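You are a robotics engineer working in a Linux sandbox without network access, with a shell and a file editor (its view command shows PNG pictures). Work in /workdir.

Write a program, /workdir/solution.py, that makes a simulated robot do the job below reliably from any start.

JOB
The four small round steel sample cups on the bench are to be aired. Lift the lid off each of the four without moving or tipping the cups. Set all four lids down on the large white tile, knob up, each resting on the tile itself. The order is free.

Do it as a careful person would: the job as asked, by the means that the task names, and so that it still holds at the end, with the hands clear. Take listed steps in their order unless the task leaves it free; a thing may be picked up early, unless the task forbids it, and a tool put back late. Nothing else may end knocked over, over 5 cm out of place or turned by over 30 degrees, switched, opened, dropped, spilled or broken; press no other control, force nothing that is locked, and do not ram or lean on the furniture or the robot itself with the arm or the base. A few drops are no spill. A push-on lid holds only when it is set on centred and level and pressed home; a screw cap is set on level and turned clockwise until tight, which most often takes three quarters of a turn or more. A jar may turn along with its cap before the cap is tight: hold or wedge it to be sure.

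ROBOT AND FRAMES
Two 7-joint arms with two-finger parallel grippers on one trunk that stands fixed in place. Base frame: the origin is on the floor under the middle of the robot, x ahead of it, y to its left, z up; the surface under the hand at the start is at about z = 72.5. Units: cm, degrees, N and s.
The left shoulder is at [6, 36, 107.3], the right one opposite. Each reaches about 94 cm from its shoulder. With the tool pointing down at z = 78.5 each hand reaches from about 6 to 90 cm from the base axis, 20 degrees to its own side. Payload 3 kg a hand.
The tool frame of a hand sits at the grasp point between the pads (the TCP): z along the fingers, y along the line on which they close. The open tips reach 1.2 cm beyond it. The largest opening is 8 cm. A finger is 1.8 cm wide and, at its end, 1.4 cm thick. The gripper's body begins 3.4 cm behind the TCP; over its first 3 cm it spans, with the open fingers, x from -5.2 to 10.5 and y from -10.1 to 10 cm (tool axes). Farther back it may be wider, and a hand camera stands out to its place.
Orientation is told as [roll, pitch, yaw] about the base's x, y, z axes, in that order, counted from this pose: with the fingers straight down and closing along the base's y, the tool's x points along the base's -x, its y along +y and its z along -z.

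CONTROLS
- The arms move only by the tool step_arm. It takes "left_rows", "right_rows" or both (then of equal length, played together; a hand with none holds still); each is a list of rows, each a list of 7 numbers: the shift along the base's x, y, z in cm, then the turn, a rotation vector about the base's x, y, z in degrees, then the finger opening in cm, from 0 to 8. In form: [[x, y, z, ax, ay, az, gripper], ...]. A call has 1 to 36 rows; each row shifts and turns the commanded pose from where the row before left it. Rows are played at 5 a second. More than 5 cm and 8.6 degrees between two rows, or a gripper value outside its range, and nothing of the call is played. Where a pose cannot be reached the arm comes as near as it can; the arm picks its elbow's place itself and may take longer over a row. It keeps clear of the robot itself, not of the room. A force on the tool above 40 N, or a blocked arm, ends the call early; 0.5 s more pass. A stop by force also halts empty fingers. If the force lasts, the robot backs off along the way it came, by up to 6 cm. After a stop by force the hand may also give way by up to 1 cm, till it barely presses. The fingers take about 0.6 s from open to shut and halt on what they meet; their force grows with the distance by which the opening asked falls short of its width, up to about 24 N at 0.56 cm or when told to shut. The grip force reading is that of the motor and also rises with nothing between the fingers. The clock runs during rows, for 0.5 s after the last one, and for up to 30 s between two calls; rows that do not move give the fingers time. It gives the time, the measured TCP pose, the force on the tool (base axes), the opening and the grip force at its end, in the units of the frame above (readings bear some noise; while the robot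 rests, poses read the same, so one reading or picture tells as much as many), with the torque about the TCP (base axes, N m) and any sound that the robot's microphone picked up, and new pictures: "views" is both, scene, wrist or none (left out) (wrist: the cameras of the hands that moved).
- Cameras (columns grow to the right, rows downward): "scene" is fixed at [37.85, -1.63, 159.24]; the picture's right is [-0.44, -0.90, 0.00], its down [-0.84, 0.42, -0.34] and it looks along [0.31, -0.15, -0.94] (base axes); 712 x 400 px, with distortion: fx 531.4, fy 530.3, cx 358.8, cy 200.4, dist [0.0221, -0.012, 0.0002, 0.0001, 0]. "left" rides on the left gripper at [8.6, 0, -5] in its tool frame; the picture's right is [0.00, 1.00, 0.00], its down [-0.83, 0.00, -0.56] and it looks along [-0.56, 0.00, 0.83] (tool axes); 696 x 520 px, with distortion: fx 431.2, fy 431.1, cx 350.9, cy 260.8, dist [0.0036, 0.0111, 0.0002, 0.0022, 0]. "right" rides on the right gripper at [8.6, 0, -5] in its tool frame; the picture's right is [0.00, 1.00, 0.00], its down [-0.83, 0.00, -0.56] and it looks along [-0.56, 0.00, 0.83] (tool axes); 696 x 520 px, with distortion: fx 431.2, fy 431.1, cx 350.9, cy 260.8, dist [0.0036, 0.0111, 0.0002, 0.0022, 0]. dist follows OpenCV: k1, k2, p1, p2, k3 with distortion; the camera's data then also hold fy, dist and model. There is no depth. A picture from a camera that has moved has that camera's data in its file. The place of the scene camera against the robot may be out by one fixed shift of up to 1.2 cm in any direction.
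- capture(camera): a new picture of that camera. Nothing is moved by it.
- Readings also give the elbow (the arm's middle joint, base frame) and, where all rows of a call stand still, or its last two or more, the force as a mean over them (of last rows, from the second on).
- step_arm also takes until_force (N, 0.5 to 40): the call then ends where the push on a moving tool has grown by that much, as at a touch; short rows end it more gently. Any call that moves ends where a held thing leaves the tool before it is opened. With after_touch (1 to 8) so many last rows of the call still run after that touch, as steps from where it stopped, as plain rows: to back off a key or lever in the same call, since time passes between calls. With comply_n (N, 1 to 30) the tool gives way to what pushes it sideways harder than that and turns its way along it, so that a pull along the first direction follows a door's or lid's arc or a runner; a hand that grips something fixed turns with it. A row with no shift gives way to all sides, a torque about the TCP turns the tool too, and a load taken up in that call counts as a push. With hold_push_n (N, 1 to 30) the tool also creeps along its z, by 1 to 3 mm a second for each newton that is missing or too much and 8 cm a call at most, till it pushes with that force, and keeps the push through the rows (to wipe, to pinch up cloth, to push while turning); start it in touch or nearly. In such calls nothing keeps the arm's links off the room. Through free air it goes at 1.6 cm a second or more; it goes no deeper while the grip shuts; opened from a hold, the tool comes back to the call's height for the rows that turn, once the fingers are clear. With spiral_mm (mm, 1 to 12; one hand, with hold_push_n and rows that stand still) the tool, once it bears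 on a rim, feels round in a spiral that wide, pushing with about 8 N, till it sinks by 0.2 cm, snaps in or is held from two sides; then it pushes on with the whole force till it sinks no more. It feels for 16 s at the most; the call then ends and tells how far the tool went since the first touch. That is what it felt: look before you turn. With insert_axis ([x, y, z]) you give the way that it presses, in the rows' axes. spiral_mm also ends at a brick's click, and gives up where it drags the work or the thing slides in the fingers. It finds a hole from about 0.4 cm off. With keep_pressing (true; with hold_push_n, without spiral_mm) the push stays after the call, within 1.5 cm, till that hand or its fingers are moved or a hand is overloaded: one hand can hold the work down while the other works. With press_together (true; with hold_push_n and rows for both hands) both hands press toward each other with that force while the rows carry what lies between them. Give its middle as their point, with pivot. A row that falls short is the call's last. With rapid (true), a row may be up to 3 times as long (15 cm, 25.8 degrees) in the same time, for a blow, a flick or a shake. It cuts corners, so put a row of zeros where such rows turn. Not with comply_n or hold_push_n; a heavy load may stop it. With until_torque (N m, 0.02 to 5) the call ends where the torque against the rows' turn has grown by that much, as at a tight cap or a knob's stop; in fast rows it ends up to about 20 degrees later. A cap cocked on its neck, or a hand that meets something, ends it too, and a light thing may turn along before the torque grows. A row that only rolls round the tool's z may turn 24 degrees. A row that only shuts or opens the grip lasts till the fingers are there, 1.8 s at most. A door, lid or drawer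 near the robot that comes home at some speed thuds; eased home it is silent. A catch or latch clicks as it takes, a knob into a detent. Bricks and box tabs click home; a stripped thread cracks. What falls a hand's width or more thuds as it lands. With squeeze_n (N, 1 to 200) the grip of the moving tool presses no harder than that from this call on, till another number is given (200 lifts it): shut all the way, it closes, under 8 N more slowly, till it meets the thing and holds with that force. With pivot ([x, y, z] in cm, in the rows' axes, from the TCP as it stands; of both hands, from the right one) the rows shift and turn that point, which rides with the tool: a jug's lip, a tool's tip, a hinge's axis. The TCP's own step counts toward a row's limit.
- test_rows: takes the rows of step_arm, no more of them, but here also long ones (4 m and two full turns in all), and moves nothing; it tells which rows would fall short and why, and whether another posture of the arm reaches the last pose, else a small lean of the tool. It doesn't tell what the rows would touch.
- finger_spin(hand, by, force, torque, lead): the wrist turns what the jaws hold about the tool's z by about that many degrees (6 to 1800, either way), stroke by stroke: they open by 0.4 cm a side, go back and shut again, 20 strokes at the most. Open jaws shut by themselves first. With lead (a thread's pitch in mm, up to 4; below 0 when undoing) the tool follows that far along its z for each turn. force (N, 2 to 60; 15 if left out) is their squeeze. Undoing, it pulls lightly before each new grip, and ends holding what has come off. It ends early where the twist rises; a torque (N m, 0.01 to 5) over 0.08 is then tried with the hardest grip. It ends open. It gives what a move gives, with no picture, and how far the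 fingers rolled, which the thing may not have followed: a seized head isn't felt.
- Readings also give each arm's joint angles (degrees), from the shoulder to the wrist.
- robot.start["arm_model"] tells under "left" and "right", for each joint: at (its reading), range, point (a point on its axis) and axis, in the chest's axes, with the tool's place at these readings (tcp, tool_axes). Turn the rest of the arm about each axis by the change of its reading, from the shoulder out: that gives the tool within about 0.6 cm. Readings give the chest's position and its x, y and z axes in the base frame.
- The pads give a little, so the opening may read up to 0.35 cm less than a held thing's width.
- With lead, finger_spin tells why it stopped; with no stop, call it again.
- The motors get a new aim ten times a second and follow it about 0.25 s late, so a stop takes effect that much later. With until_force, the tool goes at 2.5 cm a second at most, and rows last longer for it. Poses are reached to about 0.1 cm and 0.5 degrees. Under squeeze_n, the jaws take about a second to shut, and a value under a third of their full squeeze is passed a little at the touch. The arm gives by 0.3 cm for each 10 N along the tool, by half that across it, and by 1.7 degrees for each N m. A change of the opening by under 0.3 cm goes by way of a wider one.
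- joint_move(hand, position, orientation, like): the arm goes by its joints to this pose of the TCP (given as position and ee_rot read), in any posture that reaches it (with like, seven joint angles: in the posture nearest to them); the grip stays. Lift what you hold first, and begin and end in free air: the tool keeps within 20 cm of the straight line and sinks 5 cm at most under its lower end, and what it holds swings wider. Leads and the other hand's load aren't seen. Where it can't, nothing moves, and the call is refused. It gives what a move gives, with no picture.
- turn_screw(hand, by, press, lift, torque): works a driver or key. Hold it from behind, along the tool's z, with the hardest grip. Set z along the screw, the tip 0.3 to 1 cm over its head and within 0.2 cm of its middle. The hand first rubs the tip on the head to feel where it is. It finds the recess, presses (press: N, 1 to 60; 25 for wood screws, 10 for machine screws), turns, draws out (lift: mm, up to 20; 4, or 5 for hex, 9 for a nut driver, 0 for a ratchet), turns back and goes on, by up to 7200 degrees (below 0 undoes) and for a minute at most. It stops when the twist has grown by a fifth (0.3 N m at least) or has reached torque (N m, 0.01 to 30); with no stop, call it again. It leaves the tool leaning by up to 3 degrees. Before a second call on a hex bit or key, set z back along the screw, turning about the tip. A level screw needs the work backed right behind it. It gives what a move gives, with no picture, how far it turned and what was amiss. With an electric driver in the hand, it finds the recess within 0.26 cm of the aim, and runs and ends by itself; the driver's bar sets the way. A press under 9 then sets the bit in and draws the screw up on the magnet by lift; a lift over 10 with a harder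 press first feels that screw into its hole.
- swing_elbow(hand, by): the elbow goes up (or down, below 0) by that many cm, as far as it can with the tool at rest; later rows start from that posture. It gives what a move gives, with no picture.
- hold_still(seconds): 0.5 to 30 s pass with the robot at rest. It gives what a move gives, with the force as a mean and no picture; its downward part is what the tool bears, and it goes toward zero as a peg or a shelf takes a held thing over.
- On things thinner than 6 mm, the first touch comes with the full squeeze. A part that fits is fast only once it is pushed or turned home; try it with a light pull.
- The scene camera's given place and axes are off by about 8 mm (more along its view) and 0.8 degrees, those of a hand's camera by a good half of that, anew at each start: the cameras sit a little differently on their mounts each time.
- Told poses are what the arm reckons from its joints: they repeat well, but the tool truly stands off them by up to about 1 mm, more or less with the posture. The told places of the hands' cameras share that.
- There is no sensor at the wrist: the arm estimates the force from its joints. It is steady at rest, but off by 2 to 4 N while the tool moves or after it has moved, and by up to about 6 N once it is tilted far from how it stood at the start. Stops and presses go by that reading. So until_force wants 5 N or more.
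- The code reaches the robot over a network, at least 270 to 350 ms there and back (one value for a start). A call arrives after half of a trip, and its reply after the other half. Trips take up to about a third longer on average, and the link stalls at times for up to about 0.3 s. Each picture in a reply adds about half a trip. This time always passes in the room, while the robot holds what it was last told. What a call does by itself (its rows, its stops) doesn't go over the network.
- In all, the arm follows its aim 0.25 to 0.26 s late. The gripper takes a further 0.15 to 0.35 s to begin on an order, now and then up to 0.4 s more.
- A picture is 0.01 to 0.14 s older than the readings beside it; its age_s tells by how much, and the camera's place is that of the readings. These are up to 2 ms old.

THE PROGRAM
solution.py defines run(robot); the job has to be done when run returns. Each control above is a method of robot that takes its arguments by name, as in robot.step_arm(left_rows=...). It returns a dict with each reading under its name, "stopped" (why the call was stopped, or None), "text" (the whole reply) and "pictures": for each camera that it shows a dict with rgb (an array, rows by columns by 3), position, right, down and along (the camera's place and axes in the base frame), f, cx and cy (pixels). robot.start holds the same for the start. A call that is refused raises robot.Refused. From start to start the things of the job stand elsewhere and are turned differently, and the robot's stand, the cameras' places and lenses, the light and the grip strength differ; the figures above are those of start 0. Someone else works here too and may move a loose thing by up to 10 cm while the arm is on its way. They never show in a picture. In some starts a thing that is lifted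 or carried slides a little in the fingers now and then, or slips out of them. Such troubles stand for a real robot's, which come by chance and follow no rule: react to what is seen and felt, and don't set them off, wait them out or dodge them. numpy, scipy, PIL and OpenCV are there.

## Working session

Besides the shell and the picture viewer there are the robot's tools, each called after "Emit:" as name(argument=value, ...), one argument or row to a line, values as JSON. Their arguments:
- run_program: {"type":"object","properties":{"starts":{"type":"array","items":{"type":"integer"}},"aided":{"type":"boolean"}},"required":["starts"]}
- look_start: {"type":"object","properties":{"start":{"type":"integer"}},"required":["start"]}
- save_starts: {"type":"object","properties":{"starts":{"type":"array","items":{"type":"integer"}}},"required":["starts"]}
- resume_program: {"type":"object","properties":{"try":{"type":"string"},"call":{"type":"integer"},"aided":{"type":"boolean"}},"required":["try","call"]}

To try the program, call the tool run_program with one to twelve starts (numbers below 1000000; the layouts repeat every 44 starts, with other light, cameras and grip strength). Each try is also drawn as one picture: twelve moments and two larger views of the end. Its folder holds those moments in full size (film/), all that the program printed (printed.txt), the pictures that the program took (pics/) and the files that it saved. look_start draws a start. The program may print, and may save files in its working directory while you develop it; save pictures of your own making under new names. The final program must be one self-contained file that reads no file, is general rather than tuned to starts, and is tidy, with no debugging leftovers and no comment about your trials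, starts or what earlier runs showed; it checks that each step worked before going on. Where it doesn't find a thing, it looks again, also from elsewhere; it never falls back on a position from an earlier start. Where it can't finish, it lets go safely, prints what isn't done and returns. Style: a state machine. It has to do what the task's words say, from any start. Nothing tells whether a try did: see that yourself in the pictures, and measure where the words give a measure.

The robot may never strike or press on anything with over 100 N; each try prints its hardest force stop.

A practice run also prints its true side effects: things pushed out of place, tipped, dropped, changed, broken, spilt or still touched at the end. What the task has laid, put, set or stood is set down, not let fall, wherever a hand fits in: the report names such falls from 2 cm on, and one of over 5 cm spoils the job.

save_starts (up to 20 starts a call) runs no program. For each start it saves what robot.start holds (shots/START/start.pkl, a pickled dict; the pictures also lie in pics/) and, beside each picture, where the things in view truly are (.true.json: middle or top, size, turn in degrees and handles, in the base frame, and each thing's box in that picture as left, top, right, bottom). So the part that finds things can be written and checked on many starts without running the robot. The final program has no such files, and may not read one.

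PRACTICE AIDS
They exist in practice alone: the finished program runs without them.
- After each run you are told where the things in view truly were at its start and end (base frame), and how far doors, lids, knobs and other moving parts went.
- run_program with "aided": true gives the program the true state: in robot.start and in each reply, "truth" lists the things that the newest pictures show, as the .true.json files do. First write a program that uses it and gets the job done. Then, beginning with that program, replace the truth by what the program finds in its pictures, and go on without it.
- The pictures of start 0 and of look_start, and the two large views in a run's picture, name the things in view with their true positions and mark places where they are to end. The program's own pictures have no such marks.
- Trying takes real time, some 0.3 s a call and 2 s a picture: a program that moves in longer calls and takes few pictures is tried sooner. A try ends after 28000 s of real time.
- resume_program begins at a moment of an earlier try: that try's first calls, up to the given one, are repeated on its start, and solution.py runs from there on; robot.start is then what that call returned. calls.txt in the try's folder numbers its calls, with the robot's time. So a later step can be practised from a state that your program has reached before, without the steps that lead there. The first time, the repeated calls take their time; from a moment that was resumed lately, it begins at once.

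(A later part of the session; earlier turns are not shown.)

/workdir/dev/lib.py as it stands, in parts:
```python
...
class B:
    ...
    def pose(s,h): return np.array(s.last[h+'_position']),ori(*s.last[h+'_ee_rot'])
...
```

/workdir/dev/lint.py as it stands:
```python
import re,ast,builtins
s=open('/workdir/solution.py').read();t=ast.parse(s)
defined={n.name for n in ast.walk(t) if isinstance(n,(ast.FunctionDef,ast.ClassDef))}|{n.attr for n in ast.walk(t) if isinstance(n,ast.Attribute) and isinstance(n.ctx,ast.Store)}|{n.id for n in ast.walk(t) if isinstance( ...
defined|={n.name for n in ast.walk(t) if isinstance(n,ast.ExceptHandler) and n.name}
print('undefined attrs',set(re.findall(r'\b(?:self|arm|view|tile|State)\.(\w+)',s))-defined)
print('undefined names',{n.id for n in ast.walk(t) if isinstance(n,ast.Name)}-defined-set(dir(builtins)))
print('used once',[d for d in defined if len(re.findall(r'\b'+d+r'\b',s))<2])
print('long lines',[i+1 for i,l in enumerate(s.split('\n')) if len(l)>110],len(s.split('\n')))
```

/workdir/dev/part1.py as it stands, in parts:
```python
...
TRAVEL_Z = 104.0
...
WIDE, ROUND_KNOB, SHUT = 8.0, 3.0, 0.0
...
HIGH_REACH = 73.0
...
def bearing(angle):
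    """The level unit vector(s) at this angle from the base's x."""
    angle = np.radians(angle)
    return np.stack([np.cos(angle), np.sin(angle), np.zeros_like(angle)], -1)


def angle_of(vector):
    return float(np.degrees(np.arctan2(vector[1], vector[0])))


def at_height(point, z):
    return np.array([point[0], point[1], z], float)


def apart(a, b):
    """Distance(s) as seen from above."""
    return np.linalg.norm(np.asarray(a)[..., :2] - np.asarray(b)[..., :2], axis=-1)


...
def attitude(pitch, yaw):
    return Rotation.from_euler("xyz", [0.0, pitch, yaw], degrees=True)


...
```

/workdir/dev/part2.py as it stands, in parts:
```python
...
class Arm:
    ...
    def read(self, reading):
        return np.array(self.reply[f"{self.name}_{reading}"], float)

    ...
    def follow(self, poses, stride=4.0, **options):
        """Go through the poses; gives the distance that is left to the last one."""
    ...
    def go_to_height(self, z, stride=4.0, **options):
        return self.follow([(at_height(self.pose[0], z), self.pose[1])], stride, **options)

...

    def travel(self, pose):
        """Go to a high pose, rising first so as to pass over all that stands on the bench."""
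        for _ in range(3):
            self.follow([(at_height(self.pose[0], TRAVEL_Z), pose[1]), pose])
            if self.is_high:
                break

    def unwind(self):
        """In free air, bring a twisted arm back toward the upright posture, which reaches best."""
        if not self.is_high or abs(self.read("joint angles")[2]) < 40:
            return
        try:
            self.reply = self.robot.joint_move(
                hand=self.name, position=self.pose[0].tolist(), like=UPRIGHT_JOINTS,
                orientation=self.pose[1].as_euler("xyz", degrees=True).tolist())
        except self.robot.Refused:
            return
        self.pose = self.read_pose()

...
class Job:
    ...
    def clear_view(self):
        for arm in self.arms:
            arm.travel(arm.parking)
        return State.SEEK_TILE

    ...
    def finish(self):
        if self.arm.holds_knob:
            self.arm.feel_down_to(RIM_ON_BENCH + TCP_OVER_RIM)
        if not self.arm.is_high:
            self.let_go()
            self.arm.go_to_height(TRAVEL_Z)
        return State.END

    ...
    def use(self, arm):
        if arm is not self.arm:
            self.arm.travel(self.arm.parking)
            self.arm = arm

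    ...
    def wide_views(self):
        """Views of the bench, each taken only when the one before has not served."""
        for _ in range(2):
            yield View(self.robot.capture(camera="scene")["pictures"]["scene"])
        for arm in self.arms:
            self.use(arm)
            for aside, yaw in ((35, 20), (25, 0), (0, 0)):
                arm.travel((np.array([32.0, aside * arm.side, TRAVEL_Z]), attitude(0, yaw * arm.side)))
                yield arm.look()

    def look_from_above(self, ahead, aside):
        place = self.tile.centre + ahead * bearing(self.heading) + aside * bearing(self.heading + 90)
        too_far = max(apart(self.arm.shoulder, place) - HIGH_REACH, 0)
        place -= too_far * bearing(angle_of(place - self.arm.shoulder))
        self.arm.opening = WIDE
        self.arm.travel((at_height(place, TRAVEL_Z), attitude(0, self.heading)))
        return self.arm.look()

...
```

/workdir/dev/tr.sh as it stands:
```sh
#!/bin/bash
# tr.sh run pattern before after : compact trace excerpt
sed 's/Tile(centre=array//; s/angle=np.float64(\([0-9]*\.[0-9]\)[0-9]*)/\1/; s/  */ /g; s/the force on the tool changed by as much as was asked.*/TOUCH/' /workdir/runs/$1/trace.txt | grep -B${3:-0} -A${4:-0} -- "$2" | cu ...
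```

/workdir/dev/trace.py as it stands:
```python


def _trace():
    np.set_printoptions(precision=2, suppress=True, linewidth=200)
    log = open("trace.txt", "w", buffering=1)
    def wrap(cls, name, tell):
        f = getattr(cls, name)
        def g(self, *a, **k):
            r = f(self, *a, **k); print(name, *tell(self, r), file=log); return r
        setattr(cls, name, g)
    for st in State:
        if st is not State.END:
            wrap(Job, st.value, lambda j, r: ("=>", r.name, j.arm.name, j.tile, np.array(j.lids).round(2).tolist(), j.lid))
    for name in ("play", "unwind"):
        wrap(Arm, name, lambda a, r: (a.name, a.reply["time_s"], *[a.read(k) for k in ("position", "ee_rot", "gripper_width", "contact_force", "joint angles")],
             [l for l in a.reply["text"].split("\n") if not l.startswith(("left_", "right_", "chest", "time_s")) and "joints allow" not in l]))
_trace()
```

```bash
cd /workdir && dev/tr.sh 013_start84 "" 0 0 260 | tail -75; cat runs/013_start84/printed.txt
```

```text
play right 66.2 [ 62.89 -34.98 79.66] [ -0.3 -19.9 1.3] 3.0 [-0.3 -2.1 -2. ] [ -4.7 30.2 0.6 132. -31.1 -2.4 25.8] []
release => SURVEY right ([ 60.2 , -26.54, 73.1 ]), 91.6) [[80.97, -3.02, 76.57], [80.48, 10.61, 76.57], [80.41, 17.52, 76.57]] [ 73.06 -16.84 72.77]
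play right 69.2 [ 55.13 -26.63 103.99] [-0.2 -0.2 0.9] 7.96 [ 0.2 -0.7 -0.7] [-20.6 -7.1 30.8 130.5 4.2 55.5 6.8] []
unwind right 69.2 [ 55.13 -26.63 103.99] [-0.2 -0.2 0.9] 7.96 [ 0.2 -0.7 -0.7] [-20.6 -7.1 30.8 130.5 4.2 55.5 6.8] []
survey => CHOOSE right ([ 60.19, -26.53, 73.1 ]), 91.6) [[62.78, -35.05, 73.37], [80.97, -3.02, 76.57], [80.48, 10.61, 76.57], [80.41, 17.52, 76.57]] [ 73.06 -16.84 72.77]
play right 73.7 [ 29.96 -51.99 103.97] [ 0.5 -0.1 -0.1] 7.96 [ 0.4 -0.3 -1.3] [-34.5 -47.9 0.6 164.6 1. 63.5 -34.4] []
choose => AIM left ([ 60.19, -26.53, 73.1 ]), 91.6) [[62.78, -35.05, 73.37], [80.97, -3.02, 76.57], [80.48, 10.61, 76.57], [80.41, 17.52, 76.57]] [80.41 17.52 76.57]
play left 78.3 [77.42 17.5 88.25] [ 0.1 -19.9 1.1] 2.96 [ 0.7 -0.1 -0.3] [ 13.1 38.6 1.7 97.2 -14.7 25.6 27.7] []
play left 81.6 [80.18 17.77 81.84] [ 0.1 -20. 1.1] 2.96 [ 0.7 -0.1 -0.8] [ 12.9 49.7 1. 88. -14.6 23.7 27. ] []
aim => GRASP left ([ 60.19, -26.53, 73.1 ]), 91.6) [[62.78, -35.05, 73.37], [80.97, -3.02, 76.57], [80.48, 10.61, 76.57]] [80.68 17.84 76.57]
play left 84.7 [80.78 17.7 79.23] [ -0.2 -20. 0.8] 2.96 [ 2.5 -0.4 0.8] [ 12.7 53.8 1.2 84.8 -14.4 22.6 26.4] []
play left 86.1 [80.73 17.78 79.23] [ -0.3 -20. 0.8] 1.08 [ 2.2 -0.5 1.4] [ 12.6 53.7 1.2 84.9 -14.4 22.5 26.3] []
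grasp => CARRY left ([ 60.19, -26.53, 73.1 ]), 91.6) [[62.78, -35.05, 73.37], [80.97, -3.02, 76.57], [80.48, 10.61, 76.57]] [80.68 17.84 76.57]
play left 87.6 [80.7 17.77 80.67] [ -0.2 -19.9 0.8] 1.08 [ 1.5 -0.7 -0.7] [ 12.5 51.9 1.4 85.9 -14.3 23.4 26.1] []
play left 93.2 [ 57.5 -18.22 79.91] [ -0.1 -20. 0.8] 1.04 [1.5 0.3 0.1] [ 55.6 51.4 -9.3 86.6 -16.3 30.6 64.6] []
carry => SET_DOWN left ([ 60.19, -26.53, 73.1 ]), 91.6) [[62.78, -35.05, 73.37], [80.97, -3.02, 76.57], [80.48, 10.61, 76.57]] [80.68 17.84 76.57]
play left 96.7 [ 57.51 -18.23 76.41] [ -0.1 -20. 0.8] 1.04 [ 0.8 -0.5 1.2] [ 55.6 55.7 -9.5 84.5 -16.3 28.5 65.4] ["stopped in row 9 (left hand): TOUCH
set_down => RELEASE left ([ 60.19, -26.53, 73.1 ]), 91.6) [[62.78, -35.05, 73.37], [80.97, -3.02, 76.57], [80.48, 10.61, 76.57]] [80.68 17.84 76.57]
play left 98.1 [ 57.51 -18.23 76.4 ] [ -0.1 -20. 0.8] 3.04 [ 1. -0.5 0.4] [ 55.6 55.7 -9.5 84.5 -16.3 28.5 65.4] []
play left 99.6 [ 57.47 -18.18 79.43] [ -0.1 -20. 0.8] 3.04 [ 1.7 -0.1 0.1] [ 55.6 51.9 -9.3 86.5 -16.2 30.2 64.6] []
release => SURVEY left ([ 60.19, -26.53, 73.1 ]), 91.6) [[62.78, -35.05, 73.37], [80.97, -3.02, 76.57], [80.48, 10.61, 76.57]] [80.68 17.84 76.57]
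play left 102.3 [ 51.07 -21.36 103.98] [ 0. -0.2 1.5] 7.96 [ 1. 1.4 -0.1] [49.8 35.4 3.1 72.1 -2. 72.4 54.4] []
unwind left 102.3 [ 51.07 -21.36 103.98] [ 0. -0.2 1.5] 7.96 [ 1. 1.4 -0.1] [49.8 35.4 3.1 72.1 -2. 72.4 54.4] []
survey => CHOOSE left ([ 60.43, -26.33, 73.1 ]), 91.7) [[57.37, -18.22, 73.37], [62.98, -34.89, 73.37], [80.97, -3.02, 76.57], [80.48, 10.61, 76.57]] [80.68 17.84 76.57]
choose => AIM left ([ 60.43, -26.33, 73.1 ]), 91.7) [[57.37, -18.22, 73.37], [62.98, -34.89, 73.37], [80.97, -3.02, 76.57], [80.48, 10.61, 76.57]] [80.48 10.61 76.57]
play left 108.2 [77.57 10.5 88.16] [ 0.3 -19.7 0.7] 3.0 [ 1. 0.8 -0.1] [25.6 42.6 -6.3 90.4 -6.8 29.2 27.8] []
play left 110.9 [80.34 10.86 81.88] [ 0. -20. 1.4] 3.0 [ 0.9 -0.3 0.3] [23.9 53.5 -5.9 80.9 -6. 27.3 27.4] []
aim => GRASP left ([ 60.43, -26.33, 73.1 ]), 91.7) [[57.37, -18.22, 73.37], [62.98, -34.89, 73.37], [80.97, -3.02, 76.57]] [80.79 10.93 76.57]
play left 114.3 [80.87 10.79 79.22] [ 0. -19.9 1.2] 3.0 [1.1 0.6 0.4] [23.5 57.7 -5.7 77.5 -5.9 26.7 27.3] []
play left 115.9 [80.86 10.8 79.23] [ 0. -20. 0.7] 1.04 [1.5 0.3 0.4] [23.3 57.6 -5.5 77.6 -6. 26.5 26.7] []
grasp => CARRY left ([ 60.43, -26.33, 73.1 ]), 91.7) [[57.37, -18.22, 73.37], [62.98, -34.89, 73.37], [80.97, -3.02, 76.57]] [80.79 10.93 76.57]
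play left 117.4 [80.83 10.83 80.67] [ 0.1 -19.9 0.7] 1.04 [ 1.4 -1.3 -1.6] [23.3 55.8 -5.5 78.5 -5.9 27.4 26.5] []
play left 122.6 [ 62.96 -23.5 79.95] [ 0.1 -20. 0.7] 1.0 [ 0.4 -0.6 -0.9] [ 54.7 68.5 -11.2 54.6 -7.5 45.3 57.1] []
carry => SET_DOWN left ([ 60.43, -26.33, 73.1 ]), 91.7) [[57.37, -18.22, 73.37], [62.98, -34.89, 73.37], [80.97, -3.02, 76.57]] [80.79 10.93 76.57]
play left 126.0 [ 63. -23.49 76.53] [ 0.1 -19.9 0.7] 1.0 [0.3 0.1 0.7] [ 54.2 73.4 -11.1 50.5 -7.4 44.4 57.6] ["stopped in row 9 (left hand): TOUCH
set_down => RELEASE left ([ 60.43, -26.33, 73.1 ]), 91.7) [[57.37, -18.22, 73.37], [62.98, -34.89, 73.37], [80.97, -3.02, 76.57]] [80.79 10.93 76.57]
play left 127.5 [ 63. -23.49 76.53] [ 0.1 -19.9 0.7] 3.0 [ 0.2 -0.3 0.2] [ 54.2 73.4 -11.1 50.5 -7.4 44.4 57.6] []
play left 128.9 [ 62.97 -23.56 79.5 ] [ 0.1 -19.9 0.7] 3.0 [ 0.5 -0.3 0. ] [ 54.6 69.2 -11.1 54. -7.5 45.1 57.1] []
release => SURVEY left ([ 60.43, -26.33, 73.1 ]), 91.7) [[57.37, -18.22, 73.37], [62.98, -34.89, 73.37], [80.97, -3.02, 76.57]] [80.79 10.93 76.57]
play left 130.7 [ 62.87 -23.32 94.72] [-0.1 -7.6 1.4] 8.0 [1.5 0.4 0.2] [48.9 69.5 -4.9 27.1 -1. 78.4 48.9] ['left hand out of reach, approached as far as the arm can: row 5 (row 5: the arm is stretched; short by 2.4 cm and 2.0 degrees)']
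play left 131.8 [ 62.77 -23.3 94.89] [ 0. -7.6 1.2] 8.0 [1.1 0.8 0.1] [49.1 67.1 -4.9 31.3 -1.3 76.7 48.9] ['left hand out of reach, approached as far as the arm can: row 1 (row 1: the arm is stretched; short by 2.8 cm and 2.0 degrees)']
play left 133.0 [ 62.67 -23.15 95.45] [-0.2 -7.1 1.3] 8.0 [0.9 0.8 0.9] [49. 65.7 -4.6 33. -1. 76.5 48.7] ['left hand out of reach, approached as far as the arm can: row 1 (row 1: the arm is stretched; short by 2.5 cm and 2.0 degrees)']
play left 135.5 [ 62.64 -23.16 95.81] [-0.3 -6.6 1.2] 8.0 [0.8 1.1 0.1] [48.5 68.8 -4.2 26.7 -0.9 80. 48.5] ['left hand out of reach, approached as far as the arm can: row 1 (row 1: the arm is stretched; short by 2.4 cm and 2.0 degrees)']
play left 136.6 [ 62.55 -23.08 96.2 ] [-0.3 -6.6 1.3] 8.0 [0.7 1.3 0.4] [48.4 71.1 -4.5 21.9 -0.5 82.4 48.4] ['left hand out of reach, approached as far as the arm can: row 1 (row 1: the arm is stretched; short by 2.4 cm and 2.0 degrees)']
play left 137.7 [ 62.48 -22.99 96.53] [-0.2 -6.2 0.9] 8.0 [0.3 0.3 1. ] [48.7 67.2 -4.7 28.5 -0.2 80. 47.9] ['left hand out of reach, approached as far as the arm can: row 1 (row 1: the arm is stretched; short by 3.5 cm and 3.0 degrees)']
play right 140.2 [ 45.31 -36.62 103.99] [0.3 0.1 0.9] 7.96 [-0.5 -1.7 -1.4] [-21.8 -26.5 20.1 148.9 10.9 56.8 -10.6] ['right hand out of reach, approached as far as the arm can: row 8 (row 8: the arm would meet the other arm; short by 3.6 cm and 0.0 degrees)']
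unwind right 140.2 [ 45.31 -36.62 103.99] [0.3 0.1 0.9] 7.96 [-0.5 -1.7 -1.4] [-21.8 -26.5 20.1 148.9 10.9 56.8 -10.6] ['right hand out of reach, approached as far as the arm can: row 8 (row 8: the arm would meet the other arm; short by 3.6 cm and 0.0 degrees)
survey => CHOOSE right ([ 60.02, -26.61, 73.1 ]), 91.6) [[62.48, -23.74, 73.37], [56.94, -18.43, 73.37], [62.45, -35.07, 73.37], [80.97, -3.02, 76.57]] [80.79 10.93 76.57]
play right 145.2 [ 30.07 -52.07 103.96] [ 0.5 -0.2 0.4] 7.96 [ 0.6 -0.1 -0.7] [-33.6 -47.6 -0.5 164.5 0.2 63.3 -34.4] []
choose => AIM left ([ 60.02, -26.61, 73.1 ]), 91.6) [[62.48, -23.74, 73.37], [56.94, -18.43, 73.37], [62.45, -35.07, 73.37], [80.97, -3.02, 76.57]] [80.97 -3.02 76.57]
play left 148.6 [77.96 -3.07 88.19] [ -0.1 -20. 1.4] 2.96 [ 1.6 -0.6 -0.6] [36.3 55.1 -9.7 67.7 -4.3 40.7 36.1] []
play left 151.0 [80.87 -2.92 81.85] [ 0. -19.9 0.9] 2.96 [ 1.5 -0.3 0.1] [33.3 69.4 -8.7 50.8 -3.5 43.1 34.5] []
aim => GRASP left ([ 60.02, -26.61, 73.1 ]), 91.6) [[62.48, -23.74, 73.37], [56.94, -18.43, 73.37], [62.45, -35.07, 73.37]] [81.31 -2.77 76.57]
play left 153.8 [81.32 -2.86 79.19] [ 0. -19.9 0.9] 2.96 [3. 0.2 0.2] [32.6 75. -8.5 44.3 -3.3 43.9 34.5] []
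play left 155.3 [81.31 -2.9 79.25] [ 0. -20. 1.4] 1.04 [2.6 0.3 1.1] [32.7 75. -8.7 44.2 -3.3 44.1 35.1] []
grasp => CARRY left ([ 60.02, -26.61, 73.1 ]), 91.6) [[62.48, -23.74, 73.37], [56.94, -18.43, 73.37], [62.45, -35.07, 73.37]] [81.31 -2.77 76.57]
play left 156.8 [81.31 -2.85 80.64] [ 0. -19.9 1.3] 1.04 [ 2.1 -0.3 -0.8] [32.9 72.6 -8.7 46.6 -3.4 44.2 34.9] []
play left 161.6 [ 57.6 -29.57 80.08] [ 0.3 -20. -29. ] 1.04 [ 1.4 -0.4 0.7] [ 54. 67.3 -2.1 57.1 -10.6 37.9 31.9] []
carry => SET_DOWN left ([ 60.02, -26.61, 73.1 ]), 91.6) [[62.48, -23.74, 73.37], [56.94, -18.43, 73.37], [62.45, -35.07, 73.37]] [81.31 -2.77 76.57]
play left 164.8 [ 57.62 -29.56 76.01] [ 0.2 -20. -29. ] 1.04 [1.1 1.2 3.8] [ 53.9 73.4 -2.2 52.1 -10.5 36.9 32.1] []
set_down => RELEASE left ([ 60.02, -26.61, 73.1 ]), 91.6) [[62.48, -23.74, 73.37], [56.94, -18.43, 73.37], [62.45, -35.07, 73.37]] [81.31 -2.77 76.57]
play left 166.1 [ 57.61 -29.58 75.78] [ 0.2 -20. -29. ] 3.04 [2.3 0.2 0.8] [ 53.9 73.7 -2.2 51.8 -10.5 36.9 32.1] []
play left 167.6 [ 57.62 -29.56 78.79] [ 0.2 -20. -29. ] 3.04 [ 2.2 0. -0.1] [ 53.9 69. -2.1 56. -10.6 37.4 31.9] []
release => SURVEY left ([ 60.02, -26.61, 73.1 ]), 91.6) [[62.48, -23.74, 73.37], [56.94, -18.43, 73.37], [62.45, -35.07, 73.37]] [81.31 -2.77 76.57]
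play left 169.3 [ 57.52 -29.43 92.39] [ -1.3 -9.3 -12.4] 7.96 [ 1. -0.8 -0.4] [53.2 68.5 -1.1 33.1 -4.2 70.5 41.4] ['left hand out of reach, approached as far as the arm can: row 4 (row 4: the arm is stretched; short by 0.8 cm and 1.0 degrees)']
play left 170.3 [ 57.47 -29.4 92.67] [ -1.4 -8.7 -12. ] 7.96 [ 1.6 0. -0.4] [53.5 70.7 -2.4 28.5 -2.5 73.3 41.3] ['left hand out of reach, approached as far as the arm can: row 1 (row 1: the arm is stretched; short by 3.5 cm and 5.0 degrees)']
play left 171.4 [ 57.47 -29.35 92.93] [ -1.4 -8.7 -12. ] 7.96 [ 0.8 0.3 -0.6] [53.5 70.6 -2.4 28.3 -2.4 73.7 41.3] ['left hand out of reach, approached as far as the arm can: row 1 (row 1: the arm is stretched; short by 3.5 cm and 5.0 degrees)']
play left 173.6 [ 57.37 -29.29 93.25] [ -1.3 -8.6 -11.5] 7.96 [ 2.2 -0.4 0.5] [53.6 69.2 -2.5 30.3 -2.5 73.2 41.9] ['left hand out of reach, approached as far as the arm can: row 1 (row 1: the arm is stretched; short by 3.4 cm and 5.0 degrees)']
play left 174.6 [ 57.33 -29.19 93.56] [ -1.6 -8.2 -10.9] 7.96 [ 0.8 -0.6 0.8] [53.4 68.8 -2.3 30.5 -2.2 73.6 42.2] ['left hand out of reach, approached as far as the arm can: row 1 (row 1: the arm is stretched; short by 3.3 cm and 4.0 degrees)']
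play left 175.7 [ 57.24 -29.15 93.98] [ -1.4 -8. -11. ] 7.96 [ 1.4 -0.1 0.1] [53.5 70.5 -2.6 26.8 -1.9 75.8 42.1] ['left hand out of reach, approached as far as the arm can: row 1 (row 1: the arm is stretched; short by 3.1 cm and 4.0 degrees)']
play right 177.7 [ 40.63 -41.37 103.98] [0.3 0.1 1.7] 7.96 [-0.3 -1.2 -0.9] [-22.6 -34.3 13.4 155.6 9.1 58.6 -18. ] ['right hand out of reach, approached as far as the arm can: row 6 (row 6: the arm would meet the other arm; short by 3.0 cm and 0.0 degrees)']
unwind right 177.7 [ 40.63 -41.37 103.98] [0.3 0.1 1.7] 7.96 [-0.3 -1.2 -0.9] [-22.6 -34.3 13.4 155.6 9.1 58.6 -18. ] ['right hand out of reach, approached as far as the arm can: row 6 (row 6: the arm would meet the other arm; short by 3.0 cm and 0.0 degrees)'
survey => CHOOSE right ([ 59.97, -26.8 , 73.1 ]), 91.6) [[57.22, -29.9, 73.37], [62.5, -23.79, 73.37], [57.03, -18.58, 73.37], [62.52, -35.12, 73.37]] [81.31 -2.77 76.57]
choose => FINISH right ([ 59.97, -26.8 , 73.1 ]), 91.6) [[57.22, -29.9, 73.37], [62.5, -23.79, 73.37], [57.03, -18.58, 73.37], [62.52, -35.12, 73.37]] [81.31 -2.77 76.57]
finish => END right ([ 59.97, -26.8 , 73.1 ]), 91.6) [[57.22, -29.9, 73.37], [62.5, -23.79, 73.37], [57.03, -18.58, 73.37], [62.52, -35.12, 73.37]] [81.31 -2.77 76.57]
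Trying again: the lid slipped out of the fingers.
Done: all four lids rest on the tile, knob up.
```

```bash
cd /workdir && python - <<'EOF'
p='dev/part2.py'; s=open(p).read()
old=s[s.index("    def travel(self, pose):"):s.index("    def unwind(self):")]
new='''    def high_over(self, place):
        """The point at travelling height over a place or, if that is too far, nearer the shoulder."""
        too_far = max(apart(self.shoulder, place) - HIGH_REACH, 0)
        return at_height(place, TRAVEL_Z) - too_far * bearing(angle_of(place - self.shoulder))

    def travel(self, place, turn):
        """Go high over a place, rising first so as to pass over all that stands on the bench."""
        for _ in range(3):
            if not self.follow([(self.high_over(self.pose[0]), turn), (self.high_over(place), turn)]):
                break

'''
s=s.replace(old,new)
s=s.replace("arm.travel(arm.parking)","arm.travel(*arm.parking)")
s=s.replace("self.arm.travel(self.arm.parking)","self.arm.travel(*self.arm.parking)")
s=s.replace("arm.travel((np.array([32.0, aside * arm.side, TRAVEL_Z]), attitude(0, yaw * arm.side)))","arm.travel(np.array([32.0, aside * arm.side, TRAVEL_Z]), attitude(0, yaw * arm.side))")
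s=s.replace('''        too_far = max(apart(self.arm.shoulder, place) - HIGH_REACH, 0)
        place -= too_far * bearing(angle_of(place - self.arm.shoulder))
        self.arm.opening = WIDE
        self.arm.travel((at_height(place, TRAVEL_Z), attitude(0, self.heading)))
''','''        self.arm.opening = WIDE
        self.arm.travel(place, attitude(0, self.heading))
''')
s=s.replace("            self.arm.go_to_height(TRAVEL_Z)\n","            self.arm.travel(*self.arm.pose)\n")
open(p,'w').write(s)
EOF
cat dev/part1.py dev/part2.py dev/trace.py > solution.py; python dev/lint.py; grep -n "travel(" solution.py
```

```text
undefined attrs set()
undefined names set()
used once []
long lines [824, 826, 827] 829
490:    def travel(self, place, turn):
565:            arm.travel(*arm.parking)
666:            self.arm.travel(*self.arm.pose)
690:            self.arm.travel(*self.arm.parking)
706:                arm.travel(np.array([32.0, aside * arm.side, TRAVEL_Z]), attitude(0, yaw * arm.side))
712:        self.arm.travel(place, attitude(0, self.heading))
```

```bash
cd /workdir && python - <<'EOF'
p='dev/part2.py'; s=open(p).read()
s=s.replace('''            if not self.follow([(self.high_over(self.pose[0]), turn), (self.high_over(place), turn)]):
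                break
''','''            left = self.follow([(self.high_over(self.pose[0]), turn), (self.high_over(place), turn)])
            if not left or self.reply["stopped"]:
                break
''')
open(p,'w').write(s)
EOF
cat dev/part1.py dev/part2.py dev/trace.py > solution.py; python dev/lint.py; python -c "import solution"; rm -f trace.txt
```

```text
undefined attrs set()
undefined names set()
used once []
long lines [825, 827, 828] 830
```

```bash
cd /workdir; cat dev/part1.py dev/part2.py dev/trace.py | cmp - solution.py && echo same; python dev/lint.py; sed -n '/def high_over/,/def unwind/p' solution.py; ls runs | tail -3
```

```text
same
undefined attrs set()
undefined names set()
used once []
long lines [825, 827, 828] 830
    def high_over(self, place):
        """The point at travelling height over a place or, if that is too far, nearer the shoulder."""
        too_far = max(apart(self.shoulder, place) - HIGH_REACH, 0)
        return at_height(place, TRAVEL_Z) - too_far * bearing(angle_of(place - self.shoulder))

    def travel(self, place, turn):
        """Go high over a place, rising first so as to pass over all that stands on the bench."""
        for _ in range(3):
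            left = self.follow([(self.high_over(self.pose[0]), turn), (self.high_over(place), turn)])
            if not left or self.reply["stopped"]:
                break

    def unwind(self):
012_start86
013_start78
013_start84
```

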